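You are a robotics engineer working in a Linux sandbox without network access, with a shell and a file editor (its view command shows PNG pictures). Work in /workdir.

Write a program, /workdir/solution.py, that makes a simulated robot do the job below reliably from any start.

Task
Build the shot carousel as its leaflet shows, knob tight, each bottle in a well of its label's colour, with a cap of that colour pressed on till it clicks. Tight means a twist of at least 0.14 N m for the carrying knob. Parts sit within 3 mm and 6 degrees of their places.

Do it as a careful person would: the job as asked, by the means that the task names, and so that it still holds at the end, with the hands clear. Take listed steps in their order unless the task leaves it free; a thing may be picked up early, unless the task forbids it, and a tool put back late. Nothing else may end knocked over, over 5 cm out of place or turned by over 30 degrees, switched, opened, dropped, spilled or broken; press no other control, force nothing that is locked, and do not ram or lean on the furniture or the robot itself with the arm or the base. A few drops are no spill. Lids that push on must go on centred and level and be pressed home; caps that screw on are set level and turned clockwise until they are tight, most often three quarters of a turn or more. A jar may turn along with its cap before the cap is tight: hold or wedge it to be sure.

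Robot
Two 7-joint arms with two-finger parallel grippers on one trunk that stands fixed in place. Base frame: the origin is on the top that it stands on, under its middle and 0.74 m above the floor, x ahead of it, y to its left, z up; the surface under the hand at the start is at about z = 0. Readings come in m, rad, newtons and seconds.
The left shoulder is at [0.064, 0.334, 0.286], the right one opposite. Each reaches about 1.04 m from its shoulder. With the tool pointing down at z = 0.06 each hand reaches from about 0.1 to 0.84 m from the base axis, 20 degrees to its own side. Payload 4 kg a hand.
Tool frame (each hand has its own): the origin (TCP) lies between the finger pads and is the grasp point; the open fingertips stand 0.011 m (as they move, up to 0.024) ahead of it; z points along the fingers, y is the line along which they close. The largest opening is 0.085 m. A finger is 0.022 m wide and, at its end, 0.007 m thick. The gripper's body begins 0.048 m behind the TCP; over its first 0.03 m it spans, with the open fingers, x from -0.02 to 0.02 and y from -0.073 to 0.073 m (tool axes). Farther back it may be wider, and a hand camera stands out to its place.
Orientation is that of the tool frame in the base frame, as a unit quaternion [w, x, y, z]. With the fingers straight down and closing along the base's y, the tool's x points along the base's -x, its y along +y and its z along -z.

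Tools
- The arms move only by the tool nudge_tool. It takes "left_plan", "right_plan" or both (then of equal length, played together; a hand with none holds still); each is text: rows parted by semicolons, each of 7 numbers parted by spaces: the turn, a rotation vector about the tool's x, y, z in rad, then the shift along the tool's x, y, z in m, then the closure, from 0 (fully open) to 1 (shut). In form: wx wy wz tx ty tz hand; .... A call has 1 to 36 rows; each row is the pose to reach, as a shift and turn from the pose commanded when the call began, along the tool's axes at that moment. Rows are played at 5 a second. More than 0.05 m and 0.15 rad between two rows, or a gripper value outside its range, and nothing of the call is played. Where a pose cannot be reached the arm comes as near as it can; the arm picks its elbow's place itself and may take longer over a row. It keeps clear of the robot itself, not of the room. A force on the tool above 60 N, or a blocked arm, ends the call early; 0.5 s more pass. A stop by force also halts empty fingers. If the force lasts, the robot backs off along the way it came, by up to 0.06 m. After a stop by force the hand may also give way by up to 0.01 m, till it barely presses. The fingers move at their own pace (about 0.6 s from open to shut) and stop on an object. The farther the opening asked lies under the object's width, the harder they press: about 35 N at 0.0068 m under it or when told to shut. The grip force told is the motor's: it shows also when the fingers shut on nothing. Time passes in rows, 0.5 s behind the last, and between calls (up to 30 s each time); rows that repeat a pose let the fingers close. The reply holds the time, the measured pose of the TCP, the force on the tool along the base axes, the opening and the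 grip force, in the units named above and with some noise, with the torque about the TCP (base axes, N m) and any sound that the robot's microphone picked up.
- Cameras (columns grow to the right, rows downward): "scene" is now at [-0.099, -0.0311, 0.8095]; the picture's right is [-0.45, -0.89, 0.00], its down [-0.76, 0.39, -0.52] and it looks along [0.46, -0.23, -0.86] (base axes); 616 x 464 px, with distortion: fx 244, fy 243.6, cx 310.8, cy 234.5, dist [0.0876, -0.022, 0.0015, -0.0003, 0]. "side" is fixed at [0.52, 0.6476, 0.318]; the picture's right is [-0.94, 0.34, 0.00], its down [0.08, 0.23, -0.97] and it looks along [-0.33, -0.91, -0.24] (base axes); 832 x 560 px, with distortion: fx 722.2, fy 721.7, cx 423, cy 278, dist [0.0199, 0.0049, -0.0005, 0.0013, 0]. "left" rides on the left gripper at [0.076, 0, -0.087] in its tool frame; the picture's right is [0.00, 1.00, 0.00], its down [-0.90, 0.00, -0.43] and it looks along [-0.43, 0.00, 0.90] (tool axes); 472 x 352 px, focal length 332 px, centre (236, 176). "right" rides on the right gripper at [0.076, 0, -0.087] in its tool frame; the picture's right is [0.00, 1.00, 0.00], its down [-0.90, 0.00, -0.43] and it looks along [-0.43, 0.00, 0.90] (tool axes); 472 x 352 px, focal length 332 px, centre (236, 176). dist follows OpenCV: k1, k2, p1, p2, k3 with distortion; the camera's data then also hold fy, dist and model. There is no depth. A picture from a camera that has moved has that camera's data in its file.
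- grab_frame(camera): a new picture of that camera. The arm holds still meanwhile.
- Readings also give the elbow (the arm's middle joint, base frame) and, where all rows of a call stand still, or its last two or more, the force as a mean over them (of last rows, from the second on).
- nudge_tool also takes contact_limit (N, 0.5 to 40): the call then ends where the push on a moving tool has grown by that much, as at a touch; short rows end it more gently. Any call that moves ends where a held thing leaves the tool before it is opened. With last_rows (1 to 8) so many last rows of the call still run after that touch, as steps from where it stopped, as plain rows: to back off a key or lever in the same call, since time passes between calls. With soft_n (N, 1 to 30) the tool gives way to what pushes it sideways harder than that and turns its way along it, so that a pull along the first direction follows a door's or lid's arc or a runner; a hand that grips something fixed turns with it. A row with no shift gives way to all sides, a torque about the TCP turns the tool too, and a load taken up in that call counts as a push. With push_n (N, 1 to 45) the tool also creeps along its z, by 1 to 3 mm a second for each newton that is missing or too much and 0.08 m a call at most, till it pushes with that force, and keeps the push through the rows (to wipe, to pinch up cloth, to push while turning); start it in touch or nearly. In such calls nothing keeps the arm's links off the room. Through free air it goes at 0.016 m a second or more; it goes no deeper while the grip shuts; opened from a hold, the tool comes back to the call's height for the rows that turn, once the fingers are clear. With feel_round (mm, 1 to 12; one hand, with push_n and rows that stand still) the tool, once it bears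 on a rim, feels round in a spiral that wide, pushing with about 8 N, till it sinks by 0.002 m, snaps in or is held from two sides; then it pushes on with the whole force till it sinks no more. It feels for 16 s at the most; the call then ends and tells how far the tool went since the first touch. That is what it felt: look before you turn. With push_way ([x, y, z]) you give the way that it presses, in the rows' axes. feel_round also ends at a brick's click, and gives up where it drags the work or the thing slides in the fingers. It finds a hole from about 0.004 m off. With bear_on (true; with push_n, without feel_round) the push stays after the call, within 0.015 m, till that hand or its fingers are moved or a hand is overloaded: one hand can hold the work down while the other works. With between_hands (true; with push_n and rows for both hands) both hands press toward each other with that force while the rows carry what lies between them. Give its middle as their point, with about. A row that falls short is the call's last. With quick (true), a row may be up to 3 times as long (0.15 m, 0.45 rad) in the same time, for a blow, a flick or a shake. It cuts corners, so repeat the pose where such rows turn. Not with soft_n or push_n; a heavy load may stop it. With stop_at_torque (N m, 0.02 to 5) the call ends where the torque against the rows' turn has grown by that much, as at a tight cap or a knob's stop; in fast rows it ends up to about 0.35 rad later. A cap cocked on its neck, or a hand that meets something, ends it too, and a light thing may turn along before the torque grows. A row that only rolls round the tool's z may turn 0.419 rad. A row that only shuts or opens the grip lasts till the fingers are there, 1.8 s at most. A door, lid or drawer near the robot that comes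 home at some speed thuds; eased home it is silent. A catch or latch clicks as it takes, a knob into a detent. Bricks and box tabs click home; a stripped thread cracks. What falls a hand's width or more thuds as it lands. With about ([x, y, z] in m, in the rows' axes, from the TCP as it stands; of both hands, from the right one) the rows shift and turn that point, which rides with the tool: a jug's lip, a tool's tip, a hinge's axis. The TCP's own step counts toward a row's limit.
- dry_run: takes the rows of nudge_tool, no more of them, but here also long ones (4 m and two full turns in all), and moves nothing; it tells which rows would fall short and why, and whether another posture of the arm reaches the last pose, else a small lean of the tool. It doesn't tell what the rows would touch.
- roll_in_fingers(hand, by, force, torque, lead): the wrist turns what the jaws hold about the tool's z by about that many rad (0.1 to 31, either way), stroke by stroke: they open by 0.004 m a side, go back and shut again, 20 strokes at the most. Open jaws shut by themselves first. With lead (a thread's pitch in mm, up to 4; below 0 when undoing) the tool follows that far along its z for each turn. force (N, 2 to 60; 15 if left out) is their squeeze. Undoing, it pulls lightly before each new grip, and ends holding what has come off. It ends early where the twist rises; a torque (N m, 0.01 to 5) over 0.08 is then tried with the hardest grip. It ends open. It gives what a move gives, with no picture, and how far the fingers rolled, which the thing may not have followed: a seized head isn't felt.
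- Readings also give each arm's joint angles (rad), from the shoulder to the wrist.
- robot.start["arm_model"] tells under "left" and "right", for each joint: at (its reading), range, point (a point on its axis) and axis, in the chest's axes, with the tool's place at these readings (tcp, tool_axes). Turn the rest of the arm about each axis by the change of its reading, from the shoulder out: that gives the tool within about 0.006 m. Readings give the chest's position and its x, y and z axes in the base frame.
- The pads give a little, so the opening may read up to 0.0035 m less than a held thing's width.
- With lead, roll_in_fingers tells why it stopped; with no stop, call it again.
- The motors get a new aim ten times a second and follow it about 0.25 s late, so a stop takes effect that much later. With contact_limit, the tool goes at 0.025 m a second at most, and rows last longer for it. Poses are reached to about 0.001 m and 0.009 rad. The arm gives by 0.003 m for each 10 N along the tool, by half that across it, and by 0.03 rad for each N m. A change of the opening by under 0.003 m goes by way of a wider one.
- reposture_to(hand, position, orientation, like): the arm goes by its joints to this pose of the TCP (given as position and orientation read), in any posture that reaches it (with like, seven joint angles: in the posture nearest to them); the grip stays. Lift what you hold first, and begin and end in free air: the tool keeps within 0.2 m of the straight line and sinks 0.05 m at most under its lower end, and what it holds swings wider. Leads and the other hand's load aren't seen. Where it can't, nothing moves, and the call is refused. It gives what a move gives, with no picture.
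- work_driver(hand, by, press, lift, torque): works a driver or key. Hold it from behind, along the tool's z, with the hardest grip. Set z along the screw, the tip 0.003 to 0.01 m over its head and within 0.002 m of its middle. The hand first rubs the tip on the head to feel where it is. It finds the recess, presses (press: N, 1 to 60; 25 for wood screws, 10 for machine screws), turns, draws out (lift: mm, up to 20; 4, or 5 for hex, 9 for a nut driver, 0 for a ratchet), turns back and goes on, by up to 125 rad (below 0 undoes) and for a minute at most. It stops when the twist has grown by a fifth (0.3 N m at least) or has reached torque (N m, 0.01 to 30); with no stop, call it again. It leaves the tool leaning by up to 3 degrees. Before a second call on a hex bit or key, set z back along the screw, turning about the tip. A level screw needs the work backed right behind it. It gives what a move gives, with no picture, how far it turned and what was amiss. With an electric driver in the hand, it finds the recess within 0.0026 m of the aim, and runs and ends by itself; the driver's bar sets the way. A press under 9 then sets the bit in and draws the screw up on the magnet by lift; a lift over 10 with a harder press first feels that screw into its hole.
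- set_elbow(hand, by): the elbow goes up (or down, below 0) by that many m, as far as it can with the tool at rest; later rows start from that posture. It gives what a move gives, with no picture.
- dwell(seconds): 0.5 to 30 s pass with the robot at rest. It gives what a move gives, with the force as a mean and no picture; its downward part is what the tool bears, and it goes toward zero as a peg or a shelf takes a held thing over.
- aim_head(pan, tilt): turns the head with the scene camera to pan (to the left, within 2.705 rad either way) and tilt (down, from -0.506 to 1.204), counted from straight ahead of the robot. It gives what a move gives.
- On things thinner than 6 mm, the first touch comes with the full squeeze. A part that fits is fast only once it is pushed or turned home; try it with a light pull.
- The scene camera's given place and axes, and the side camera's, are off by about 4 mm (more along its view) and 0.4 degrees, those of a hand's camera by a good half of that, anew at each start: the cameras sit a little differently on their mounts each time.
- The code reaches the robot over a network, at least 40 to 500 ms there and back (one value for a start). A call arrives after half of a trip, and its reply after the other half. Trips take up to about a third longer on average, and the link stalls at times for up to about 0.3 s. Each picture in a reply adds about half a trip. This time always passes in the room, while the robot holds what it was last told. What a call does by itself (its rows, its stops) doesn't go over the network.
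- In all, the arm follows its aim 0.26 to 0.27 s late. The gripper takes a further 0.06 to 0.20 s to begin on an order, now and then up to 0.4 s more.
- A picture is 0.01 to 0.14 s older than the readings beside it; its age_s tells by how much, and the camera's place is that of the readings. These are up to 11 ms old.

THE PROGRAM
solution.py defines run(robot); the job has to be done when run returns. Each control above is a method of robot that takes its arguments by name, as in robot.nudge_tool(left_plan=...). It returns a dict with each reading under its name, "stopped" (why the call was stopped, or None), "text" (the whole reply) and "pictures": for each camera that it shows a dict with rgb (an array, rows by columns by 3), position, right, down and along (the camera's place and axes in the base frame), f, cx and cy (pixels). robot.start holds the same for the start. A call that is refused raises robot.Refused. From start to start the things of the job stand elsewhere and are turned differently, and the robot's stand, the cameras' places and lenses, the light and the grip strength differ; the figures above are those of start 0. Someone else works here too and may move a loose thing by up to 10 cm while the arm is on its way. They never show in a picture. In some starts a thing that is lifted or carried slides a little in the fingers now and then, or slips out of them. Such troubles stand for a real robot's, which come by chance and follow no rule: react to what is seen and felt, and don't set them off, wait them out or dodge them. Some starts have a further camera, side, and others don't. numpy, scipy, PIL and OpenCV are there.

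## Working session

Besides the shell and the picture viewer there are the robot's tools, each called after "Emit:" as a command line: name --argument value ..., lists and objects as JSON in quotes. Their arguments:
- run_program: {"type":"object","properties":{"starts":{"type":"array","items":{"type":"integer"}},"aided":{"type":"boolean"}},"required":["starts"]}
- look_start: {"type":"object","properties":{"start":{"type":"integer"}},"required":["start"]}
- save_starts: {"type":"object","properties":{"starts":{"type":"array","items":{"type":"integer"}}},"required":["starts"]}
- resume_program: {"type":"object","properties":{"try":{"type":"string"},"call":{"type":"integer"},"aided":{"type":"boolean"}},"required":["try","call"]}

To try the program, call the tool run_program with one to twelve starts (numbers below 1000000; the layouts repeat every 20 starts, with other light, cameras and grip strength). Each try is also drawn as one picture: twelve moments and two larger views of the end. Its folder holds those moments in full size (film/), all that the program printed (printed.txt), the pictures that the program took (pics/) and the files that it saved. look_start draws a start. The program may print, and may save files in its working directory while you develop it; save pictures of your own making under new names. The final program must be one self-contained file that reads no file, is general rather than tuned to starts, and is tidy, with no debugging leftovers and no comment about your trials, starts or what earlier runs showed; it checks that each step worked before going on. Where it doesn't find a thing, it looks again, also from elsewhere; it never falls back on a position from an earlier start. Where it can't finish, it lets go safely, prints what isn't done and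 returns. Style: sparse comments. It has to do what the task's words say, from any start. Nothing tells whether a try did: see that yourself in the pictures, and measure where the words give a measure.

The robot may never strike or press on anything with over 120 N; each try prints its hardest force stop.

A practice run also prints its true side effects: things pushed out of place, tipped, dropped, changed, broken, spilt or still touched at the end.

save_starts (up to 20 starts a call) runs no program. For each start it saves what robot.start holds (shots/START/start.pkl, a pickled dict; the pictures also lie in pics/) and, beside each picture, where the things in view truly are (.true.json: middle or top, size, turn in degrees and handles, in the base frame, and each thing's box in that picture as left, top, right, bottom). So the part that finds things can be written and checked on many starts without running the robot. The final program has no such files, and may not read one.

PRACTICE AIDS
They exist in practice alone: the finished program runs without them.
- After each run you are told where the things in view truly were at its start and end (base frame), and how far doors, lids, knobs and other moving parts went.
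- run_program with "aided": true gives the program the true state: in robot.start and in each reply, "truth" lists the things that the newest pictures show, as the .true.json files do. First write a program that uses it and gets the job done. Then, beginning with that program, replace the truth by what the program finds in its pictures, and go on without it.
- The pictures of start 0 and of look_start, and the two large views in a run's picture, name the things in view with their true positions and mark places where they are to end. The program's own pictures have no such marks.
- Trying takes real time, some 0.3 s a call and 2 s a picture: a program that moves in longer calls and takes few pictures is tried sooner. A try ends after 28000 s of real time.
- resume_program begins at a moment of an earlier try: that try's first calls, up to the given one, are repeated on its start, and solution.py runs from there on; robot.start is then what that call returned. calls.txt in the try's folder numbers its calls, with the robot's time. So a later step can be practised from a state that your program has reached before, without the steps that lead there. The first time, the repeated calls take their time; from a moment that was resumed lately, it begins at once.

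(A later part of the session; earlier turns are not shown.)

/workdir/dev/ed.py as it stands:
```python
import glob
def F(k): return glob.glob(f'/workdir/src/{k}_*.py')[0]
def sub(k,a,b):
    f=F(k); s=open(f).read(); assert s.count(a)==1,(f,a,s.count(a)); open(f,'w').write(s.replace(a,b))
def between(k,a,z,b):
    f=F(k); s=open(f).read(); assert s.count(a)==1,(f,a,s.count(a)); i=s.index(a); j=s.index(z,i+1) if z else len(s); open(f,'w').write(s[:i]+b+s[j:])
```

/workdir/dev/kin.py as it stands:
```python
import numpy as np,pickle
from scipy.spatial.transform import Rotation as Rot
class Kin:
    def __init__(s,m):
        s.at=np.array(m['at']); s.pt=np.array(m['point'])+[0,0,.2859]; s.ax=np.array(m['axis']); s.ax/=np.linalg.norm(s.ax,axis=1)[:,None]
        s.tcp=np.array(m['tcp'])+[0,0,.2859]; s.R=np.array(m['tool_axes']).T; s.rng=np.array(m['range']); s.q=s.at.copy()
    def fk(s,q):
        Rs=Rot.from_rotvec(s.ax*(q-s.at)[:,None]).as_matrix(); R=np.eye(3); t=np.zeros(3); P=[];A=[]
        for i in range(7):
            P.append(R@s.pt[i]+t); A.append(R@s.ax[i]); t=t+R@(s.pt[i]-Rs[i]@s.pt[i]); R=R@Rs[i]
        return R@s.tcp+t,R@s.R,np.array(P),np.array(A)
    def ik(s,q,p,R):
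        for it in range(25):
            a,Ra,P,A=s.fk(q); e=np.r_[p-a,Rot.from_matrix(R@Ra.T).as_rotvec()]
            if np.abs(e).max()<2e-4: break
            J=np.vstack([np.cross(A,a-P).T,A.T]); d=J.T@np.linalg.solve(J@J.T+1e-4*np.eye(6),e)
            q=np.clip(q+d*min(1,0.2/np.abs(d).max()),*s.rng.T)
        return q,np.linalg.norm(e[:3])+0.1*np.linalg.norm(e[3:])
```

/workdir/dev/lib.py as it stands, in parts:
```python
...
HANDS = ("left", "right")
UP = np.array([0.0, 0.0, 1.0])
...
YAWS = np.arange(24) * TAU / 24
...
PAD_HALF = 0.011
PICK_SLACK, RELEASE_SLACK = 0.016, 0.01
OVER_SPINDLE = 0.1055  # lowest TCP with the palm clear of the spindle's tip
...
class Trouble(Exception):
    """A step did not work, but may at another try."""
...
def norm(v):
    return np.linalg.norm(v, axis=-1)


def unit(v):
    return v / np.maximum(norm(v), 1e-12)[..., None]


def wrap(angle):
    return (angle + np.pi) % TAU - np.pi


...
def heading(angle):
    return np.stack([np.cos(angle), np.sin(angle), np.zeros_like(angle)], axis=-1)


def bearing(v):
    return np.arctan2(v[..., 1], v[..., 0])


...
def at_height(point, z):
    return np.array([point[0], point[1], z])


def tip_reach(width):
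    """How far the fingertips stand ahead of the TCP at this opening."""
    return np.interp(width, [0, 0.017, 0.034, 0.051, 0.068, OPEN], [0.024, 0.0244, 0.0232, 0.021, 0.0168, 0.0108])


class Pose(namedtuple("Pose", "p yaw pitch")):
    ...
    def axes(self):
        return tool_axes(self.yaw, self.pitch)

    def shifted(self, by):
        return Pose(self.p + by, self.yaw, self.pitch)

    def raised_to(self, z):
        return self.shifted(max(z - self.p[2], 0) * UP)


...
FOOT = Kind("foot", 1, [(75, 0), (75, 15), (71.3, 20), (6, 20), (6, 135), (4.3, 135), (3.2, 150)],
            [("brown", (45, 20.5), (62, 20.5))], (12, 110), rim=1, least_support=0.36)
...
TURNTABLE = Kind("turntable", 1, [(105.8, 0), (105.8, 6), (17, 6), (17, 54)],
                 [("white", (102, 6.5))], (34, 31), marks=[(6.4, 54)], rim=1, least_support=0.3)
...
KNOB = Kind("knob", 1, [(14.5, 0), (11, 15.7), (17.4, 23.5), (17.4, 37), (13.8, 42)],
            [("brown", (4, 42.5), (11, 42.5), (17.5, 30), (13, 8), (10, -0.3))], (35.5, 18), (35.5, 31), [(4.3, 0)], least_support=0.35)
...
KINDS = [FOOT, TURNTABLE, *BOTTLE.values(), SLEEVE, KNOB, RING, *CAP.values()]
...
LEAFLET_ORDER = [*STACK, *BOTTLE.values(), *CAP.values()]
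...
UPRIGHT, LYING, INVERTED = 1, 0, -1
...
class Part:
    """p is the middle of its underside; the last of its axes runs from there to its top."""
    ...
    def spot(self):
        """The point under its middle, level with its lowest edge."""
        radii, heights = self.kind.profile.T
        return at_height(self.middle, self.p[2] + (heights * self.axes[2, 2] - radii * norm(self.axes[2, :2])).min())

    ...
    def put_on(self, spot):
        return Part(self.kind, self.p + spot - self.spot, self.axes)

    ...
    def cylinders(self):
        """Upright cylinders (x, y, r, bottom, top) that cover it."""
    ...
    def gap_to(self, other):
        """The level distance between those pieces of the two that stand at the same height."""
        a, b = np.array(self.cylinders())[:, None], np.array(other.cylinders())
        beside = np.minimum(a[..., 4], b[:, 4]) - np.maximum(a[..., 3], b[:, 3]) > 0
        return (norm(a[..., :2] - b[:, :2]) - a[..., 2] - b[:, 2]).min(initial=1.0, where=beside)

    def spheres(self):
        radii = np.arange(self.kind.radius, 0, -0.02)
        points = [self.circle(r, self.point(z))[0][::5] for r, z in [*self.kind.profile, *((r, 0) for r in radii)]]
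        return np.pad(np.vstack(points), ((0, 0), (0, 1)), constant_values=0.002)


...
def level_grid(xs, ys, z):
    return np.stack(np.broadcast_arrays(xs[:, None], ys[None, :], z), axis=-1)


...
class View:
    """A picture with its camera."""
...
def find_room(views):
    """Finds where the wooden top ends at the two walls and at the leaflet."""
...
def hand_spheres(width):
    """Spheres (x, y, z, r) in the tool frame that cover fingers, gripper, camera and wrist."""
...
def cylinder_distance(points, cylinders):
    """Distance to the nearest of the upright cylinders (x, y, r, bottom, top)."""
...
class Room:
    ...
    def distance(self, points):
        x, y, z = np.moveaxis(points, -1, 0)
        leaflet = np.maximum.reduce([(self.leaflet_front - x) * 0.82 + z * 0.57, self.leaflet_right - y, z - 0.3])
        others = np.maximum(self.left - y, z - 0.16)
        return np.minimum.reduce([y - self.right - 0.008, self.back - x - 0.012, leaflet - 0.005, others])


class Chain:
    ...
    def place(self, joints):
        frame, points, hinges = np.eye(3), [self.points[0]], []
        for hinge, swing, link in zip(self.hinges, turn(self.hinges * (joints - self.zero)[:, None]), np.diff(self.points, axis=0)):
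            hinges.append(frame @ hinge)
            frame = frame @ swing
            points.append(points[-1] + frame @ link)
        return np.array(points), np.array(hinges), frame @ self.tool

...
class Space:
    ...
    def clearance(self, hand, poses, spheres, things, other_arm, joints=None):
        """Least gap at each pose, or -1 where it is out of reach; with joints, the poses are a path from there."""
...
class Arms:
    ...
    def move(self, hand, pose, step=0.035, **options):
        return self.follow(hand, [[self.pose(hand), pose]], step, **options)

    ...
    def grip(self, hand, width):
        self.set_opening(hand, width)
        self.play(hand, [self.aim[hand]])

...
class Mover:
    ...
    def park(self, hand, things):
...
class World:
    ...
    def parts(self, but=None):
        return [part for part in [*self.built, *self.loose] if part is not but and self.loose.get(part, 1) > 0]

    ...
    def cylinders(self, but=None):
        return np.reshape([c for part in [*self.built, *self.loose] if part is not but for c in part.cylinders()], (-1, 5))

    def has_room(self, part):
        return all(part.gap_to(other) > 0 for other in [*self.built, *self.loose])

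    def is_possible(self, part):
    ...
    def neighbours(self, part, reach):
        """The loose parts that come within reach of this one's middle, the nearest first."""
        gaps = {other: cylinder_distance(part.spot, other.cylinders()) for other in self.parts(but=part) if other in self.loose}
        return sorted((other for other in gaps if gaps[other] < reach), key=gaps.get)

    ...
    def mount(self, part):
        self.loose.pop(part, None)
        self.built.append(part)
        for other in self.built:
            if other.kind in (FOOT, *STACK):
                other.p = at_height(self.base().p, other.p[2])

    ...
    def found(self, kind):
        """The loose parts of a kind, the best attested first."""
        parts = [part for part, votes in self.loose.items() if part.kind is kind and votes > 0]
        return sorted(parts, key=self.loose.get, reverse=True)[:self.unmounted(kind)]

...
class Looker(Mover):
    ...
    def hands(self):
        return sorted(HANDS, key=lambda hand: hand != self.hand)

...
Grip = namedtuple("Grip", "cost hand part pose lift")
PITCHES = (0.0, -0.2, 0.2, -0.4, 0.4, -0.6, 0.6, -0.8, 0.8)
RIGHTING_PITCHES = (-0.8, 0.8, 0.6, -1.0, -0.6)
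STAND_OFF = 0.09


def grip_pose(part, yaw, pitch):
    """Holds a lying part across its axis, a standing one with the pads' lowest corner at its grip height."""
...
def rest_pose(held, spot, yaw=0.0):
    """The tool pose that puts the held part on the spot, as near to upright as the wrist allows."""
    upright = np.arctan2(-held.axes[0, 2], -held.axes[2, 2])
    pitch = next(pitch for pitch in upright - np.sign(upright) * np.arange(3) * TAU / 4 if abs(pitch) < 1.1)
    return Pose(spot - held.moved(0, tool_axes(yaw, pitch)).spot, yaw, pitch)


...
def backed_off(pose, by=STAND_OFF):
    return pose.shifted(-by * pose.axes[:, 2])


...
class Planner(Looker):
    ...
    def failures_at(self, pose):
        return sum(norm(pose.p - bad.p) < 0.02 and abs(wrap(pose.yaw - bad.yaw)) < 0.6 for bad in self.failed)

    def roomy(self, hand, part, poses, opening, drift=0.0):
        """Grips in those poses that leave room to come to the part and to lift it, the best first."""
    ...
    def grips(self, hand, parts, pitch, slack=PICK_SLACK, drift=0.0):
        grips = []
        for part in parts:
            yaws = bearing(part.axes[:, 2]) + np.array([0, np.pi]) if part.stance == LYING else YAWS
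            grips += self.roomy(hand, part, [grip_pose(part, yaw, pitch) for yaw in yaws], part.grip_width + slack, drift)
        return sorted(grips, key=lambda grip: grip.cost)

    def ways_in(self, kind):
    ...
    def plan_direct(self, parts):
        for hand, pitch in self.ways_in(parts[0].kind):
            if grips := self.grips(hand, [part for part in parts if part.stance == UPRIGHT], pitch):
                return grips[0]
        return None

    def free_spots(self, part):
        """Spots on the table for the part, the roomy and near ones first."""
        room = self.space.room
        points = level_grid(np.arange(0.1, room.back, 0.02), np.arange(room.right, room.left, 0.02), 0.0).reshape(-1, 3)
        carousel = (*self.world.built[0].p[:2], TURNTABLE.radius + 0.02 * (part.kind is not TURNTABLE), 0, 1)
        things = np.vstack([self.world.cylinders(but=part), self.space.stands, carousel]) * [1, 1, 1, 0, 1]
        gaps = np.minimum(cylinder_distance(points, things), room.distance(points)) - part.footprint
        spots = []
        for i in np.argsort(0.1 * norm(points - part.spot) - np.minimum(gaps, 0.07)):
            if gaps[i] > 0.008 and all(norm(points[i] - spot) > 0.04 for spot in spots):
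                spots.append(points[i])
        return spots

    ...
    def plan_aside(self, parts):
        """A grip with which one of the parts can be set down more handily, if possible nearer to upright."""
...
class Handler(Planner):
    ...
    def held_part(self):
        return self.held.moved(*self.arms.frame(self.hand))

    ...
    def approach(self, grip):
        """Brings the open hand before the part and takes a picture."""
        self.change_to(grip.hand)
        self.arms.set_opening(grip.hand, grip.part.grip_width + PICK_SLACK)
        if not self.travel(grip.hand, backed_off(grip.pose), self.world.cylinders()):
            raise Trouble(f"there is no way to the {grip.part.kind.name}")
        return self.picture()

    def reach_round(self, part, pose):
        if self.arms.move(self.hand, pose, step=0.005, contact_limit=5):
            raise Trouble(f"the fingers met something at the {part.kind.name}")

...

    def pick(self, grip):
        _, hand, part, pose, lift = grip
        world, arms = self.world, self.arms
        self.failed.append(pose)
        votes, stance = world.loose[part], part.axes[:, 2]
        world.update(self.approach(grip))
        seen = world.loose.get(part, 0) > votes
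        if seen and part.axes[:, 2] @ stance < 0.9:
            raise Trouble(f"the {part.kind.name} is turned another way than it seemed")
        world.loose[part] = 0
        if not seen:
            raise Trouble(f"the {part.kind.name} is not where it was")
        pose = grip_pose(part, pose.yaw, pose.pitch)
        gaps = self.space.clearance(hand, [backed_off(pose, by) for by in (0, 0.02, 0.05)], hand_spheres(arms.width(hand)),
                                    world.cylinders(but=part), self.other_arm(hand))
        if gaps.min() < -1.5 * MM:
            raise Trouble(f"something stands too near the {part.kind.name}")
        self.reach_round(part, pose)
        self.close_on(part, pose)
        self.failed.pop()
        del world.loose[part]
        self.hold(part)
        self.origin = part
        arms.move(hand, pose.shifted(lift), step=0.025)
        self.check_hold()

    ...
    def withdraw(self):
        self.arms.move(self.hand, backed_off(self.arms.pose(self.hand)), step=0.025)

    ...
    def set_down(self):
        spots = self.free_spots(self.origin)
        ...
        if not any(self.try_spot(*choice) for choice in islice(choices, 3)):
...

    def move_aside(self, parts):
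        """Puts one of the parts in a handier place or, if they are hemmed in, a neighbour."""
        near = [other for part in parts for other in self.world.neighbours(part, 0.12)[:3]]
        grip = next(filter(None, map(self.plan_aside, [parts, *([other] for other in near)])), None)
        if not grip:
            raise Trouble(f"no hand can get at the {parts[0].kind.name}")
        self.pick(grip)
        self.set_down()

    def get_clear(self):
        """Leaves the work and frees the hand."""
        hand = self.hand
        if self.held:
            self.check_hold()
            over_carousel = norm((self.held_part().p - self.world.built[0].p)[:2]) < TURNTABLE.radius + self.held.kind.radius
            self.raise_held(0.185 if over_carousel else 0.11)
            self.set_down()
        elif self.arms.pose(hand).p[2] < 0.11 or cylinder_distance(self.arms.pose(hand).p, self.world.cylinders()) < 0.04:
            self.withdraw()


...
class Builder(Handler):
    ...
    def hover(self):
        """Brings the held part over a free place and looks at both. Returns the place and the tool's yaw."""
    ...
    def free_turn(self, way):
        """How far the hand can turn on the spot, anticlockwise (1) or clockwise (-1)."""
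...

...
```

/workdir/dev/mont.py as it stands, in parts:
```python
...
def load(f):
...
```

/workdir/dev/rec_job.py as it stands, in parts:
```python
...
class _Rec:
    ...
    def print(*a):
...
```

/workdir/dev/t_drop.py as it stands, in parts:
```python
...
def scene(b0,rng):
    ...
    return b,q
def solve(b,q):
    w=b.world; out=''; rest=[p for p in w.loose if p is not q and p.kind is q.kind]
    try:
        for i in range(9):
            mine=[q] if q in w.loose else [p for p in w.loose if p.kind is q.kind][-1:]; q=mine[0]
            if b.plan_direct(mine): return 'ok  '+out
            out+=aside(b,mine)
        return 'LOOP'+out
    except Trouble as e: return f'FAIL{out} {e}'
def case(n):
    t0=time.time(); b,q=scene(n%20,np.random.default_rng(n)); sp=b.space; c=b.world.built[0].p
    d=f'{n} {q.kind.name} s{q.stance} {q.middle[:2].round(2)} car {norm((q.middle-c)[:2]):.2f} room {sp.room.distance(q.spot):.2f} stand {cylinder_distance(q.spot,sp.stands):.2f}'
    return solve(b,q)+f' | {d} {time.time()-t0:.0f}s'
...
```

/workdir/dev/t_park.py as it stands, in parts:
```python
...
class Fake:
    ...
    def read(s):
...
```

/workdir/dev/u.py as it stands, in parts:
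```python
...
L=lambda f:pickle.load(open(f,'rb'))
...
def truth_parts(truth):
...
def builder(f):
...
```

View /tmp/m.png

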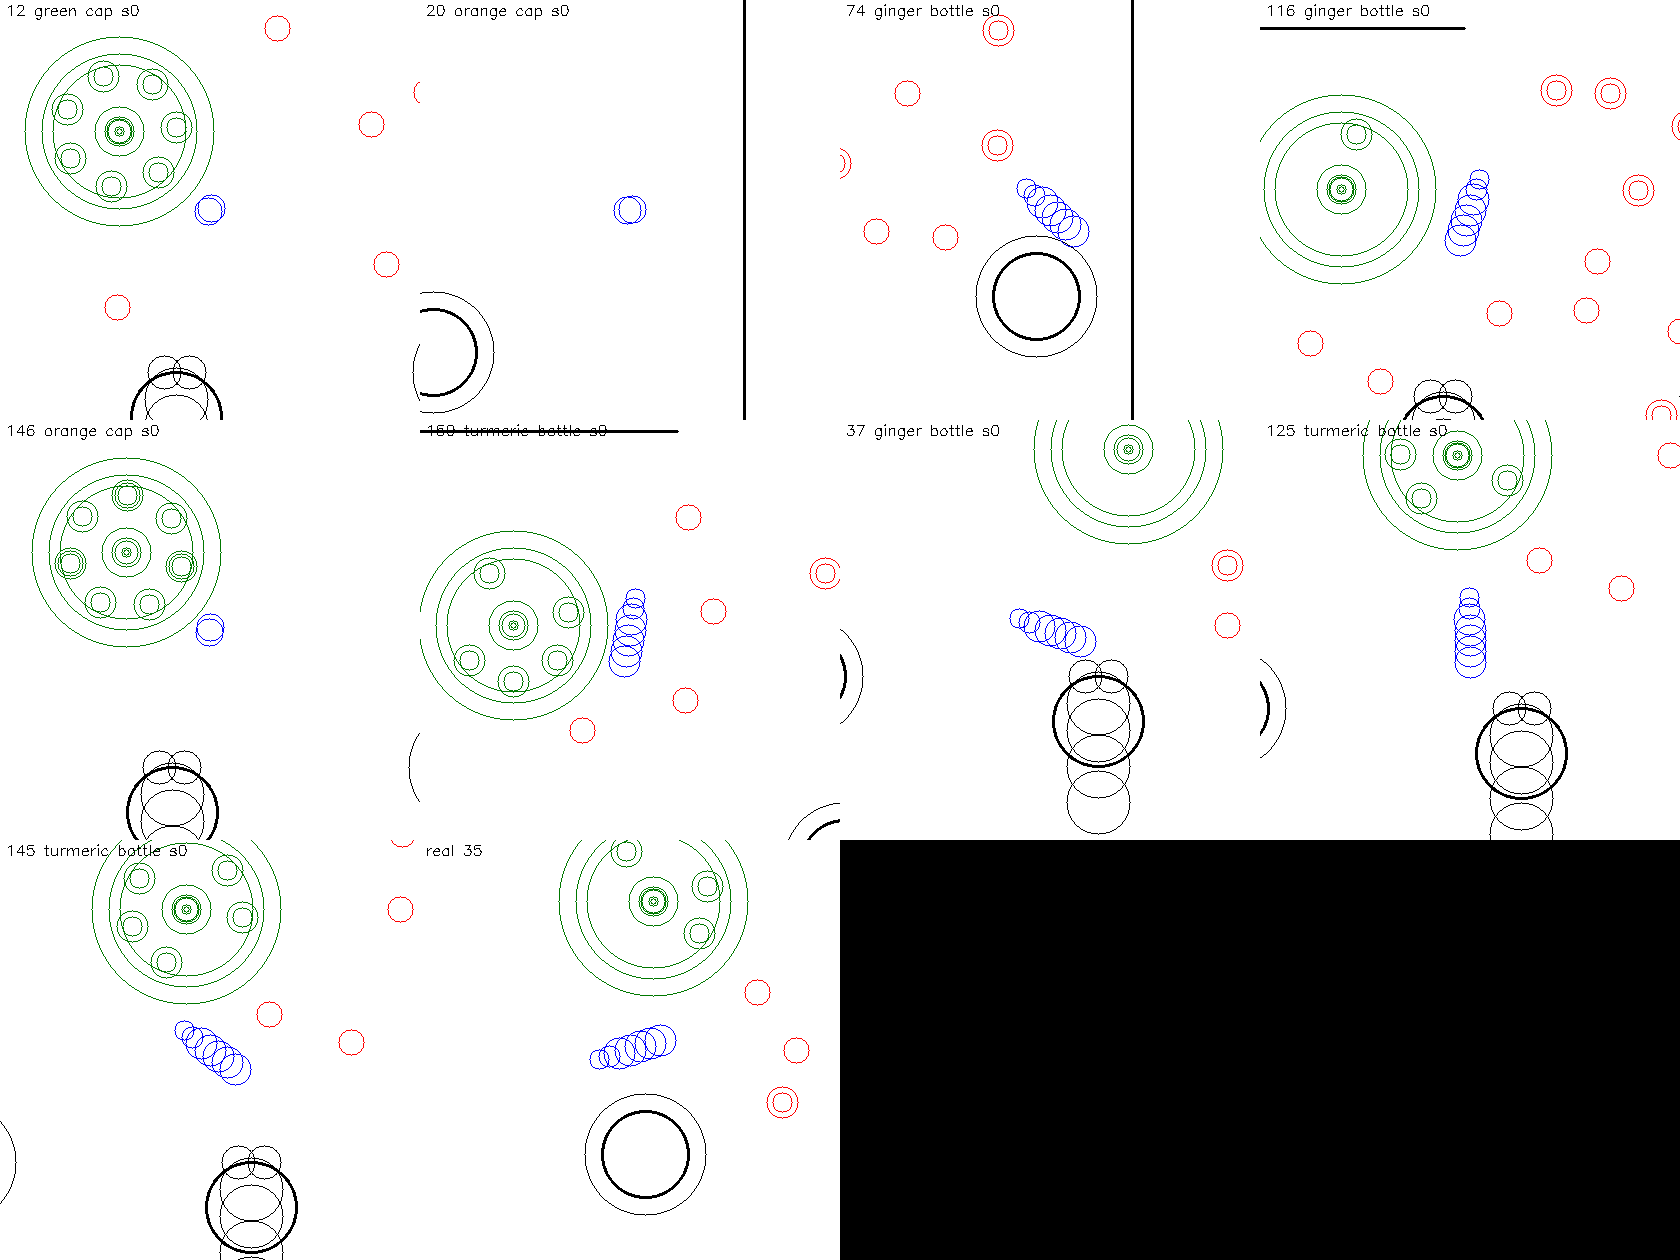

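```bash
cd /workdir && PYTHONPATH=dev python3 - <<'E'
from ed import *
sub('i','''        return sum(norm(pose.p - bad.p) < 0.02 and abs(wrap(pose.yaw - bad.yaw)) < 0.6 for bad in self.failed)
''','''        return sum(norm(pose.p - bad.p) < 0.02 and abs(wrap(pose.yaw - bad.yaw)) < 0.6 and abs(pose.pitch - bad.pitch) < 0.3
                   for bad in self.failed)
''')
sub('i','''            grips += self.roomy(hand, part, [grip_pose(part, yaw, pitch) for yaw in yaws], part.grip_width + slack, drift)
        return sorted(grips, key=lambda grip: grip.cost)
''','''            grips += self.roomy(hand, part, [grip_pose(part, yaw, pitch) for yaw in yaws], part.grip_width + slack, drift)
        return sorted((grip for grip in grips if self.failures_at(grip.pose) < 2), key=lambda grip: grip.cost)
''')
between('i','    def free_spots(','        spots = []','''    def free_gaps(self, part, spots):
        """How much of the table would be free round the part on each spot."""
        carousel = (*self.world.built[0].p[:2], TURNTABLE.radius + 0.02 * (part.kind is not TURNTABLE), 0, 1)
        things = np.vstack([self.world.cylinders(but=part), self.space.stands, carousel]) * [1, 1, 1, 0, 1]
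        return np.minimum(cylinder_distance(spots, things), self.space.room.distance(spots)) - part.footprint

    def free_spots(self, part):
        """Spots on the table for the part, the roomy and near ones first."""
        room = self.space.room
        points = level_grid(np.arange(0.1, room.back, 0.02), np.arange(room.right, room.left, 0.02), 0.0).reshape(-1, 3)
        gaps = self.free_gaps(part, points)
''')
s=open(F('i')).read().rstrip('\n')+'''

    def plan_push(self, part):
        """A stroke of the shut fingertips that brings the part into the open; a lying one goes lengthwise."""
        ways = heading(bearing(part.axes[:, 2]) + YAWS[::12 if part.stance == LYING else 3])
        strokes = np.vstack([length * ways for length in (0.04, 0.07, 0.1)])
        for stroke in strokes[np.argsort(-self.free_gaps(part, part.spot + strokes))]:
            track = [part.put_on(part.spot + share * stroke) for share in np.linspace(0.2, 1, 5)]
            if not all(self.world.has_room(moved, but=part) for moved in track):
                continue
            way = unit(stroke)
            tips = part.spot + (((part.spheres()[:, :3] - part.spot) @ way).min() - PAD_HALF - RUN_UP) * way + 0.011 * UP
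            for pitch, hand, yaw in product(PITCHES, self.hands(), bearing(way) + YAWS[::6]):
                pose, other_arm = backed_off(Pose(tips, yaw, pitch), tip_reach(0)), self.other_arm(hand)
                path = [pose.shifted(share * (stroke + RUN_UP * way)) for share in np.linspace(0, 1, 8)]
                checks = [(path, 0), ([backed_off(q, by) for q in path[::7] for by in (0.02, 0.05)], 0),
                          ([backed_off(q) for q in path[::7]], part.grip_width + PICK_SLACK)]
                if self.failures_at(pose) < 2 and all(
                        self.space.clearance(hand, poses, hand_spheres(opening), self.world.cylinders(but=part), other_arm).min() > 0
                        for poses, opening in checks):
                    return Grip(0, hand, part, pose, path[-1].p - pose.p)
        return None


'''
open(F('i'),'w').write(s)
sub('i','STAND_OFF = 0.09\n','STAND_OFF, RUN_UP = 0.09, 0.012\n')
sub('g','''    def has_room(self, part):
        return all(part.gap_to(other) > 0 for other in [*self.built, *self.loose])
''','''    def has_room(self, part, but=None):
        points = part.spheres()[:, :3]
        return (all(part.gap_to(other) > 0 for other in [*self.built, *self.loose] if other is not but)
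                and min(self.space.room.distance(points).min(), cylinder_distance(points, self.space.stands).min(), part.spot[0]) > 0)
''')
E
grep -n "has_room" src/*.py
```

```text
src/g_world.py:21:    def has_room(self, part, but=None):
src/i_plan.py:141:                if self.world.has_room(landed) and (not choosy or self.is_handy(landed, ways_in)):
src/i_plan.py:165:            if not all(self.world.has_room(moved, but=part) for moved in track):
src/j_job.py:111:        if not (self.world.has_room(landed) and self.roomy(self.hand, landed, [pose], self.origin.grip_width + RELEASE_SLACK)):
```

```bash
cd /workdir && sed -n 55,185p src/i_plan.py && sed -n 15,35p src/g_world.py
```

```text
        return 0.11
    return 0.135 if place.kind in BOTTLE.values() else 0.185


class Planner(Looker):
    """Chooses hand, grip and, where a part has to change either, a spot to set it down."""

    def __init__(self, robot):
        super().__init__(robot)
        self.failed = []

    def failures_at(self, pose):
        return sum(norm(pose.p - bad.p) < 0.02 and abs(wrap(pose.yaw - bad.yaw)) < 0.6 and abs(pose.pitch - bad.pitch) < 0.3
                   for bad in self.failed)

    def roomy(self, hand, part, poses, opening, drift=0.0):
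        """Grips in those poses that leave room to come to the part and to lift it, the best first."""
        spheres, other_arm = hand_spheres(opening), self.other_arm(hand)
        things = self.world.cylinders(but=part)
        if part.kind in STACK and part.spot[2] > 0.01:
            things, poses = [], [q.raised_to(OVER_SPINDLE) for q in poses]
        lift = hover_height(part) - part.spot[2]
        top = max(lift, 0.195 - part.spot[2])
        gaps = np.full(len(poses), 0.015)
        laden = np.vstack([spheres, in_tool_frame(part, poses[0].p, poses[0].axes).spheres()])
        for back, up in [(back, 0) for back in (0, 0.02, 0.05, STAND_OFF)] + [(0, up) for up in (0.015, 0.04, 0.075, lift, top)]:
            way = [backed_off(q, back).shifted(up * rising(q, drift)) for q in poses]
            gaps = np.minimum(gaps, self.space.clearance(hand, way, laden if drift * up else spheres, things, other_arm))
            poses, gaps = [q for q, gap in zip(poses, gaps) if gap > 0], gaps[gaps > 0]
            if not poses:
                return []
        here = self.arms.pose(hand)
        grips = [Grip(self.space.effort(hand, here, q) - 4000 * gap + 30 * self.failures_at(q), hand, part, q, lift * rising(q, drift))
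                 for q, gap in zip(poses, gaps)]
        return sorted(grips, key=lambda grip: grip.cost)

    def grips(self, hand, parts, pitch, slack=PICK_SLACK, drift=0.0):
        grips = []
        for part in parts:
            yaws = bearing(part.axes[:, 2]) + np.array([0, np.pi]) if part.stance == LYING else YAWS
            grips += self.roomy(hand, part, [grip_pose(part, yaw, pitch) for yaw in yaws], part.grip_width + slack, drift)
        return sorted((grip for grip in grips if self.failures_at(grip.pose) < 2), key=lambda grip: grip.cost)

    def ways_in(self, kind):
        """Each hand and pitch with which a part of this kind can be put on the carousel."""
        for pitch, hand in product(PITCHES[:1 if kind is KNOB else 5], self.hands()):
            if self.grips(hand, self.world.places(kind), pitch, RELEASE_SLACK):
                yield hand, pitch

    def plan_direct(self, parts):
        for hand, pitch in self.ways_in(parts[0].kind):
            if grips := self.grips(hand, [part for part in parts if part.stance == UPRIGHT], pitch):
                return grips[0]
        return None

    def free_gaps(self, part, spots):
        """How much of the table would be free round the part on each spot."""
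        carousel = (*self.world.built[0].p[:2], TURNTABLE.radius + 0.02 * (part.kind is not TURNTABLE), 0, 1)
        things = np.vstack([self.world.cylinders(but=part), self.space.stands, carousel]) * [1, 1, 1, 0, 1]
        return np.minimum(cylinder_distance(spots, things), self.space.room.distance(spots)) - part.footprint

    def free_spots(self, part):
        """Spots on the table for the part, the roomy and near ones first."""
        room = self.space.room
        points = level_grid(np.arange(0.1, room.back, 0.02), np.arange(room.right, room.left, 0.02), 0.0).reshape(-1, 3)
        gaps = self.free_gaps(part, points)
        spots = []
        for i in np.argsort(0.1 * norm(points - part.spot) - np.minimum(gaps, 0.07)):
            if gaps[i] > 0.008 and all(norm(points[i] - spot) > 0.04 for spot in spots):
                spots.append(points[i])
        return spots

    def is_handy(self, part, ways_in):
        """Whether the part could be taken up there for its next step."""
        if part.stance == UPRIGHT:
            return not ways_in or any(self.grips(hand, [part], pitch) for hand, pitch in ways_in)
        return any(any(map(rights, self.grips(hand, [part], pitch))) for hand, pitch in product(self.hands(), RIGHTING_PITCHES[:2]))

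    def releases(self, hand, held, origin, spots, choosy):
        """Spots and yaws at which the held part can be set down; if choosy, only handy ones."""
        ways_in = list(islice(self.ways_in(held.kind), 2))
        for spot in spots:
            poses = [rest_pose(held, spot, yaw) for yaw in YAWS]
            grips = self.roomy(hand, carried(held, poses[0]), poses, origin.grip_width + PICK_SLACK)
            for grip in grips:
                landed = carried(held, grip.pose)
                if self.world.has_room(landed) and (not choosy or self.is_handy(landed, ways_in)):
                    yield spot, grip.pose.yaw
                    break
                if landed.stance != LYING:
                    break

    def plan_aside(self, parts):
        """A grip with which one of the parts can be set down more handily, if possible nearer to upright."""
        fallen = [part for part in parts if part.stance != UPRIGHT]
        for righting, choosy in (True, True), (True, False), (False, True):
            for drift, pitch, hand in product((0.0, 0.6, 1.3), RIGHTING_PITCHES if righting else PITCHES, self.hands()):
                grips = self.grips(hand, fallen if righting else parts, pitch, PICK_SLACK, drift)
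                if grip := next((grip for grip in grips if rights(grip) == righting), None):
                    held = in_tool_frame(grip.part, grip.pose.p, grip.pose.axes)
                    if any(self.releases(hand, held, grip.part, self.free_spots(grip.part), choosy)):
                        return grip
        return None

    def plan_push(self, part):
        """A stroke of the shut fingertips that brings the part into the open; a lying one goes lengthwise."""
        ways = heading(bearing(part.axes[:, 2]) + YAWS[::12 if part.stance == LYING else 3])
        strokes = np.vstack([length * ways for length in (0.04, 0.07, 0.1)])
        for stroke in strokes[np.argsort(-self.free_gaps(part, part.spot + strokes))]:
            track = [part.put_on(part.spot + share * stroke) for share in np.linspace(0.2, 1, 5)]
            if not all(self.world.has_room(moved, but=part) for moved in track):
                continue
            way = unit(stroke)
            tips = part.spot + (((part.spheres()[:, :3] - part.spot) @ way).min() - PAD_HALF - RUN_UP) * way + 0.011 * UP
            for pitch, hand, yaw in product(PITCHES, self.hands(), bearing(way) + YAWS[::6]):
                pose, other_arm = backed_off(Pose(tips, yaw, pitch), tip_reach(0)), self.other_arm(hand)
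                path = [pose.shifted(share * (stroke + RUN_UP * way)) for share in np.linspace(0, 1, 8)]
                checks = [(path, 0), ([backed_off(q, by) for q in path[::7] for by in (0.02, 0.05)], 0),
                          ([backed_off(q) for q in path[::7]], part.grip_width + PICK_SLACK)]
                if self.failures_at(pose) < 2 and all(
                        self.space.clearance(hand, poses, hand_spheres(opening), self.world.cylinders(but=part), other_arm).min() > 0
                        for poses, opening in checks):
                    return Grip(0, hand, part, pose, path[-1].p - pose.p)
        return None


    def doubts(self):
        return [part for part, votes in self.loose.items() if votes <= 0]

    def cylinders(self, but=None):
        return np.reshape([c for part in [*self.built, *self.loose] if part is not but for c in part.cylinders()], (-1, 5))

    def has_room(self, part, but=None):
        points = part.spheres()[:, :3]
        return (all(part.gap_to(other) > 0 for other in [*self.built, *self.loose] if other is not but)
                and min(self.space.room.distance(points).min(), cylinder_distance(points, self.space.stands).min(), part.spot[0]) > 0)

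    def is_possible(self, part):
        """Whether the part is on the table, and not inside a far larger or a better attested one."""
        def rank(thing):
            return thing.kind in (FOOT, TURNTABLE), thing in self.built, self.loose.get(thing, 0)

        return (self.space.room.distance(part.spot) > -0.01 and part.spot[0] > -0.02
                and all(part.gap_to(other) > -0.008 for other in self.parts() if rank(other) > rank(part)))

    def neighbours(self, part, reach):
        """The loose parts that come within reach of this one's middle, the nearest first."""
```

```bash
cd /workdir && PYTHONPATH=dev python3 - <<'E'
from ed import *
between('g','    def has_room(','    def is_possible','''    def has_room(self, part, but=None):
        return all(part.gap_to(other) > 0 for other in [*self.built, *self.loose] if other is not but)

''')
between('i','    def plan_push(',None,'''    def can_push(self, hand, part, pose, stroke):
        path = [pose.shifted(share * stroke) for share in np.linspace(0, 1, 8)]
        shut = path + [backed_off(q, by) for q in path[::7] for by in (0.02, 0.05)]
        return all(self.space.clearance(hand, poses, hand_spheres(opening), self.world.cylinders(but=part), self.other_arm(hand)).min() > 0
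                   for poses, opening in ((shut, 0), ([*map(backed_off, path[::7])], part.grip_width + PICK_SLACK)))

    def plan_push(self, part):
        """A stroke of the shut fingertips that brings the part more into the open; a lying one goes lengthwise."""
        ways = heading(bearing(part.axes[:, 2]) + YAWS[::12 if part.stance == LYING else 3])
        shifts = np.vstack([length * ways for length in (0.04, 0.07, 0.1)])
        for shift in shifts[np.argsort(-self.free_gaps(part, part.spot + shifts))]:
            spots, way = np.linspace(part.spot, part.spot + shift, 6), unit(shift)
            gaps = self.free_gaps(part, spots)
            if gaps.min() < min(gaps[0] - 0.01, 0) or not all(self.world.has_room(part.put_on(spot), but=part) for spot in spots[1:]):
                continue
            tips = part.spot + (((part.spheres()[:, :3] - part.spot) @ way).min() - PAD_HALF - RUN_UP) * way + 0.011 * UP
            for pitch, hand, yaw in product(PITCHES, self.hands(), bearing(way) + YAWS[::6]):
                pose, stroke = backed_off(Pose(tips, yaw, pitch), tip_reach(0)), shift + RUN_UP * way
                if pose.axes[:, 2] @ way > -0.25 and self.failures_at(pose) < 2 and self.can_push(hand, part, pose, stroke):
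                    return Grip(0, hand, part, pose, stroke)
        return None


''')
between('j','    def pick(self, grip):','        gaps = self.space.clearance(hand, [backed_off(pose, by)','''    def make_sure(self, grip):
        """Brings the hand before the part, and looks whether it is still there."""
        world, part = self.world, grip.part
        self.failed.append(grip.pose)
        votes, stance = world.loose[part], part.axes[:, 2]
        world.update(self.approach(grip))
        seen = world.loose.get(part, 0) > votes
        if seen and part.axes[:, 2] @ stance < 0.9:
            raise Trouble(f"the {part.kind.name} is turned another way than it seemed")
        world.loose[part] = 0
        if not seen:
            raise Trouble(f"the {part.kind.name} is not where it was")

    def push(self, grip):
        _, hand, part, pose, stroke = grip
        offset = pose.p - part.p
        self.make_sure(grip)
        pose = pose._replace(p=part.p + offset)
        self.arms.grip(hand, 0)
        self.reach_round(part, pose)
        self.arms.move(hand, pose.shifted(stroke), step=0.005, contact_limit=3)
        part.p = part.p + (self.arms.pose(hand).p - pose.p - RUN_UP * unit(stroke)) * [1, 1, 0]
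        self.withdraw()
        self.arms.grip(hand, part.grip_width + PICK_SLACK)

    def pick(self, grip):
        _, hand, part, pose, lift = grip
        world, arms = self.world, self.arms
        self.make_sure(grip)
        pose = grip_pose(part, pose.yaw, pose.pitch)
''')
between('j','    def move_aside(','    def get_clear','''    def move_aside(self, parts):
        """Puts one of the parts in a handier place; if they are hemmed in, moves a neighbour or pushes one of them."""
        def around(reach):
            return [[other] for part in parts for other in self.world.neighbours(part, reach)[:3]]

        grip = next(filter(None, map(self.plan_aside, [parts, *around(0.07)])), None)
        if not grip and (stroke := next(filter(None, map(self.plan_push, parts)), None)):
            return self.push(stroke)
        if not (grip := grip or next(filter(None, map(self.plan_aside, around(0.14))), None)):
            raise Trouble(f"no hand can get at the {parts[0].kind.name}")
        self.pick(grip)
        return self.set_down()

''')
E
cat > dev/t_plan.py <<'E'
from u import *
from multiprocessing import Pool
from t_park import Fake
FULL={int(d.split('start')[1]):f for d,f in L('/workdir/dev/rec.pkl')[1].items()}; K={k.name:k for k in KINDS}
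class Dry(Builder):
    out=''
    def picture(s): return None
    def look_at_held(s): return None,True
    def check_hold(s): pass
    def close_on(s,part,pose): s.arms.grip(s.hand,part.grip_width)
    def lower(s,pose,force): s.arms.move(s.hand,pose); return 0
    def pick(s,g): super().pick(g); s.out+=f' {g.part.kind.name[:2]}:{g.hand[0]}{g.pose.pitch or ""}'
    def push(s,g): super().push(g); s.world.loose[g.part]=5; s.out+=f' PUSH{norm(g.lift):.2f},{g.pose.pitch}'
    def let_go(s):
        if s.held_part().spot[2]<.01: s.out+=f'>s{s.held_part().stance}'
        super().let_go()
def setup(s):
    r=Fake(L(f'/workdir/shots/{s}/start.pkl')); b=Dry(r)
    b.space.room=find_room([View(r.start['pictures']['scene'])])
    for h in HANDS: b.park(h,b.ANYTHING)
    T=json.load(open(glob.glob(f'/workdir/shots/{s}/**/*scene.true.json',recursive=True)[0])); T=truth_parts(T['things'] if isinstance(T,dict) else T)
    if s in FULL: T=[Part(K[k],at_height(p,0.0)) for k,p in FULL[s]]
    w=b.world; w.loose={p:1 for p in T}; b.space.room.left=w.found(TURNTABLE)[0].p[1]+0.136; w.mount(w.found(FOOT)[0]); r.log.clear()
    def update(view,held=()):
        for p in w.loose: w.loose[p]+=1
        return True
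    w.update=update
    return b
def one(s):
    b=setup(s); w=b.world; t0=time.time(); b.out=f'{s}:'
    for kind in LEAFLET_ORDER:
        n=0
        while w.found(kind):
          try:
            n+=1
            if n>20: return b.out+' FAIL'
            near=[p for p in w.neighbours(w.built[0],kind.radius+.008) if p.kind is not kind] if kind is TURNTABLE else []
            if near: b.move_aside(near[:1]); continue
            g=b.plan_direct(w.found(kind))
            if not g: b.move_aside(w.found(kind)); continue
            b.pick(g); place,yaw=b.hover(); b.arms.move(b.hand,rest_pose(b.held,place.p,yaw).raised_to(OVER_SPINDLE))
            if kind is KNOB: b.out+=f'({b.free_turn(-1):.1f},{b.free_turn(1):.1f})'
            b.held=None; w.mount(place); b.withdraw()
          except Trouble as e:
            b.out+=f' !{e}'
            if b.held: b.get_clear()
    lg=b.robot.log
    return b.out+f' {time.time()-t0:.0f}s sim {b.robot.t:.0f} rp{sum("P" in x for x in lg)} x{lg.count("x")} ref{lg.count("REFUSED")}'
if __name__=='__main__':
    for o in Pool(2).imap(one,map(int,sys.argv[1:]) if sys.argv[1:] else range(20)): print(o)
E
python3 - <<'E'
s=open('/workdir/dev/t_drop.py').read()
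i=s.index('def solve'); j=s.index('def case')
s=s[:i]+'''def solve(b,q):
    w=b.world
    for i in range(14):
      try:
        mine=[q] if q in w.loose else [p for p in w.loose if p.kind is q.kind][-1:]; q=mine[0]
        if b.plan_direct(mine): return 'ok  '+b.out
        b.move_aside(mine)
      except Trouble as e:
        b.out+=f' !{str(e)[:22]}'
        if 'no hand' in str(e) or b.held: break
    return 'FAIL'+b.out
'''+s[j:]
open('/workdir/dev/t_drop.py','w').write(s)
E
dev/py dev/t_drop.py "[12,20,74,116,146,150,37,125,145]" v
```

```text
ok   PUSH0.11,0.0 gr:r0.8>s1 | 12 green cap s0 [ 0.24 -0.04] car 0.13 room 0.24 stand 0.18 7s
ok   PUSH0.05,-0.2 or:r0.2>s0 or:r0.8>s1 | 20 orange cap s0 [ 0.22 -0.55] car 0.38 room 0.12 stand 0.22 19s
FAIL gi:l0.2>s1 gr:l0.2>s1 gr:l0.2>s1 gr:l0.2>s1 gr:l0.2>s1 gr:l0.2>s1 gr:l0.2>s1 gr:l0.2>s1 gr:l0.2>s1 gr:l0.2>s1 gr:l0.2>s1 gr:l0.2>s1 gr:l0.2>s1 gr:l0.2>s1 | 74 ginger bottle s0 [ 0.16 -0.34] car 0.46 room 0.08 stand 0.05 38s
ok   PUSH0.11,0.0 gi:r>s0 gi:r-0.8>s1 | 116 ginger bottle s0 [ 0.27 -0.03] car 0.14 room 0.16 stand 0.20 7s
FAIL PUSH0.05,0.2 !no hand can get at the | 146 orange cap s0 [ 0.21 -0.04] car 0.13 room 0.27 stand 0.16 7s
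ok   PUSH0.11,0.0 tu:r0.6>s1 | 150 turmeric bottle s0 [ 0.32 -0.09] car 0.13 room 0.18 stand 0.26 5s
ok   !there is no way to the !there is no way to the gi:r0.4>s0 gi:r-0.8>s1 | 37 ginger bottle s0 [0.11 0.05] car 0.22 room 0.28 stand 0.07 16s
ok   tu:r>s0 !there is no way to the !there is no way to the tu:r0.8>s1 | 125 turmeric bottle s0 [0.15 0.06] car 0.19 room 0.32 stand 0.10 10s
ok   tu:r>s0 !there is no way to the !there is no way to the tu:r0.8>s1 | 145 turmeric bottle s0 [0.18 0.05] car 0.16 room 0.29 stand 0.13 7s
7 of 9 [74, 146]
```

```bash
cd /workdir && cat > /tmp/d2.py <<'E'
from t_drop import *
for n in (74,146):
    b,q=scene(n%20,np.random.default_rng(n)); print(n,q.spot,q.axes[:,2],b.world.built[0].p)
    for i in range(3):
        try: b.move_aside([q])
        except Trouble as e: print(e)
        print(b.out,q.spot,[(p.kind.name,p.p[:2].round(2)) for p in b.world.neighbours(q,.14)])
        for pitch,hand in product(PITCHES,HANDS):
            for d in (0,.6,1.3):
                if b.grips(hand,[q],pitch,PICK_SLACK,d): print('  grip',hand,pitch,d)
f=sorted(glob.glob('/workdir/runs/018_start35/g*.pkl'))
f=[x for x in f if int(x[-8:-4])>347][0]; b=builder(f)
q=[p for p in b.world.loose if p.stance==LYING][0]
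print(b.plan_aside([q])); g=b.plan_push(q); print(g and (g.hand,g.pose,g.lift))
E
dev/py /tmp/d2.py
```

```text
74 [ 0.1558 -0.3444  0.    ] [0.672  0.7405 0.    ] [0.297 0.098 0.   ]
 gi:l0.2>s1 [ 0.1558 -0.3444  0.    ] [('green cap', array([ 0.12, -0.23])), ('ginger bottle', array([ 0.22, -0.24]))]
 gi:l0.2>s1 gr:l0.2>s1 [ 0.1558 -0.3444  0.    ] [('green cap', array([ 0.14, -0.24])), ('ginger bottle', array([ 0.22, -0.24]))]
 gi:l0.2>s1 gr:l0.2>s1 gr:l0.2>s1 [ 0.1558 -0.3444  0.    ] [('green cap', array([ 0.14, -0.24])), ('ginger bottle', array([ 0.22, -0.24]))]
146 [ 0.213  -0.0422  0.    ] [-0.987   0.1608  0.    ] [0.299 0.051 0.   ]
 PUSH0.05,0.2 [ 0.2524 -0.0486  0.    ] []
no hand can get at the orange cap
 PUSH0.05,0.2 [ 0.2524 -0.0486  0.    ] []
no hand can get at the orange cap
 PUSH0.05,0.2 [ 0.2524 -0.0486  0.    ] []
None
None
```

```bash
cd /workdir && PYTHONPATH=dev python3 - <<'E'
from ed import *
sub('i',"self.space.stands, carousel]) * [1, 1, 1, 0, 1]","self.space.stands, carousel]) - [0, 0, 0, 1, 0]")
E
cat > /tmp/d2.py <<'E'
from t_drop import *
f=sorted(glob.glob('/workdir/runs/018_start35/g*.pkl'))
f=[x for x in f if int(x[-8:-4])>347][0]; b=builder(f)
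q=[p for p in b.world.loose if p.stance==LYING][0]
for b,q in [(b,q),scene(74%20,np.random.default_rng(74))]:
  print(q.spot,q.axes[:,2],b.space.room,b.world.built[0].p,b.space.shoulder)
  for way in heading(bearing(q.axes[:,2])+YAWS[::3]):
    print(way,b.free_gaps(q,np.linspace(q.spot,q.spot+.1*way,6)),[b.world.has_room(q.put_on(s),but=q) for s in np.linspace(q.spot,q.spot+.1*way,6)])
    tips = q.spot + (((q.spheres()[:, :3] - q.spot) @ way).min() - PAD_HALF - RUN_UP) * way + 0.011 * UP
    for L_ in (.05,.11):
      ok=[(h[0],p,i) for p,h,i in product(PITCHES,HANDS,range(24)) if b.can_push(h,q,backed_off(Pose(tips,bearing(way)+YAWS[i],p),tip_reach(0)),L_*way)]
      print('   ',L_,len(ok),ok[:12])
E
dev/py /tmp/d2.py
```

```text
[ 0.1757 -0.3132  0.    ] [-0.2873  0.9579  0.    ] Room(right=np.float64(-0.8999999999999995), back=np.float64(0.7439999999999993), leaflet_front=np.float64(0.5519999999999995), leaflet_right=np.float64(-0.6799999999999993), left=np.float64(0.01925061128925845)) [ 0.3409 -0.3393 -0.    ] {'left': array([0.0601, 0.3301, 0.2858]), 'right': array([ 0.0601, -0.3299,  0.2858])}
[-0.2873  0.9579  0.    ] [-0.0042  0.002   0.0042  0.0096  0.0179  0.0285] [True, True, True, True, True, True]
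    0.05 9 [('l', 0.2, 10), ('l', -0.4, 22), ('l', -0.4, 23), ('l', 0.4, 10), ('l', -0.6, 21), ('l', -0.6, 22), ('l', 0.6, 9), ('l', 0.6, 10), ('r', 0.6, 1)]
    0.11 5 [('l', 0.2, 10), ('l', -0.4, 22), ('l', 0.4, 10), ('l', -0.6, 21), ('l', 0.6, 9)]
[-0.8804  0.4742  0.    ] [-0.0042 -0.0122 -0.0257 -0.0363 -0.0427 -0.0438] [True, True, True, True, True, True]
    0.05 0 []
    0.11 0 []
[-0.9579 -0.2873  0.    ] [-0.0042 -0.0166 -0.0362 -0.0555 -0.0742 -0.0905] [True, True, True, True, True, True]
    0.05 11 [('l', -0.4, 15), ('l', -0.4, 16), ('l', 0.4, 3), ('l', 0.4, 4), ('l', -0.6, 15), ('l', -0.6, 16), ('l', 0.6, 3), ('l', 0.6, 4), ('r', 0.6, 3), ('r', 0.8, 4), ('r', 0.8, 5)]
    0.11 0 []
[-0.4742 -0.8804  0.    ] [-0.0042 -0.0075 -0.0152 -0.0193 -0.0192 -0.015 ] [True, True, True, True, True, True]
    0.05 22 [('l', 0.2, 0), ('l', 0.2, 1), ('l', -0.4, 11), ('l', -0.4, 12), ('l', -0.4, 13), ('l', 0.4, 0), ('l', 0.4, 1), ('l', 0.4, 23), ('l', -0.6, 10), ('l', -0.6, 11), ('l', -0.6, 12), ('l', -0.6, 13)]
    0.11 7 [('l', -0.6, 11), ('l', -0.6, 12), ('l', 0.6, 0), ('l', 0.6, 23), ('l', -0.8, 12), ('l', 0.8, 0), ('r', 0.8, 0)]
[ 0.2873 -0.9579  0.    ] [-0.0042 -0.0118 -0.0173 -0.0202 -0.0205 -0.0182] [True, True, True, True, True, False]
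    0.05 24 [('l', 0.2, 20), ('l', 0.2, 21), ('l', 0.2, 22), ('l', -0.4, 8), ('l', -0.4, 9), ('l', -0.4, 10), ('l', 0.4, 20), ('l', 0.4, 21), ('l', 0.4, 22), ('l', -0.6, 7), ('l', -0.6, 8), ('l', -0.6, 9)]
    0.11 8 [('l', 0.2, 22), ('l', -0.4, 9), ('l', -0.4, 10), ('l', 0.4, 21), ('l', 0.4, 22), ('l', -0.6, 8), ('l', -0.6, 9), ('l', 0.6, 21)]
[ 0.8804 -0.4742  0.    ] [-0.0042 -0.0229 -0.0413 -0.059  -0.0759 -0.0914] [True, True, False, False, False, False]
    0.05 13 [('l', 0.4, 17), ('l', 0.4, 18), ('l', 0.4, 19), ('l', -0.6, 4), ('l', -0.6, 5), ('l', 0.6, 17), ('l', 0.6, 18), ('l', -0.8, 5), ('l', 0.8, 17), ('r', 0.8, 17), ('r', 0.8, 18), ('r', 0.8, 19)]
    0.11 0 []
[0.9579 0.2873 0.    ] [-0.0042 -0.022  -0.0391 -0.0553 -0.0702 -0.083 ] [True, True, False, False, False, False]
    0.05 6 [('l', 0.6, 14), ('l', 0.6, 15), ('l', -0.8, 3), ('l', 0.8, 15), ('r', 0.8, 15), ('r', 0.8, 16)]
    0.11 0 []
[0.4742 0.8804 0.    ] [-0.0042 -0.0097 -0.0129 -0.0135 -0.0117 -0.0074] [True, True, True, True, True, True]
    0.05 4 [('l', -0.6, 23), ('l', 0.6, 11), ('l', -0.8, 0), ('l', 0.8, 12)]
    0.11 4 [('l', -0.6, 23), ('l', 0.6, 11), ('l', -0.8, 0), ('l', 0.8, 12)]
[ 0.1558 -0.3444  0.    ] [0.672  0.7405 0.    ] Room(right=np.float64(-0.43599999999999905), back=np.float64(0.6839999999999994), leaflet_front=np.float64(0.4919999999999996), leaflet_right=np.float64(-0.04799999999999871), left=np.float64(0.47500000000000003)) [0.297 0.098 0.   ] {'left': array([0.06  , 0.3301, 0.2859]), 'right': array([ 0.06  , -0.3299,  0.2859])}
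[0.672  0.7405 0.    ] [-0.0167 -0.0043 -0.0107 -0.0296 -0.0461 -0.0474] [True, True, False, False, False, False]
    0.05 0 []
    0.11 0 []
[-0.0484  0.9988  0.    ] [-0.0167 -0.0186 -0.0163 -0.0102 -0.0156 -0.0302] [True, True, True, True, True, False]
    0.05 0 []
    0.11 0 []
[-0.7405  0.672   0.    ] [-0.0167 -0.0326 -0.0463 -0.0561 -0.06   -0.0566] [True, True, True, True, True, True]
    0.05 0 []
    0.11 0 []
[-0.9988 -0.0484  0.    ] [-0.0167 -0.0362 -0.0554 -0.0737 -0.0893 -0.0938] [True, True, True, True, True, True]
    0.05 0 []
    0.11 0 []
[-0.672  -0.7405  0.    ] [-0.0167 -0.0262 -0.0317 -0.0326 -0.0287 -0.0361] [True, True, True, True, True, True]
    0.05 0 []
    0.11 0 []
[ 0.0484 -0.9988  0.    ] [-0.0167 -0.0108 -0.002  -0.022  -0.0419 -0.0619] [True, True, True, True, True, True]
    0.05 0 []
    0.11 0 []
[ 0.7405 -0.672   0.    ] [-0.0167  0.0005  0.0111 -0.0024 -0.0158 -0.0292] [True, True, True, True, True, True]
    0.05 0 []
    0.11 0 []
[0.9988 0.0484 0.    ] [-0.0167  0.003   0.001  -0.0069 -0.0083 -0.0027] [True, True, True, True, True, True]
    0.05 0 []
    0.11 0 []
```

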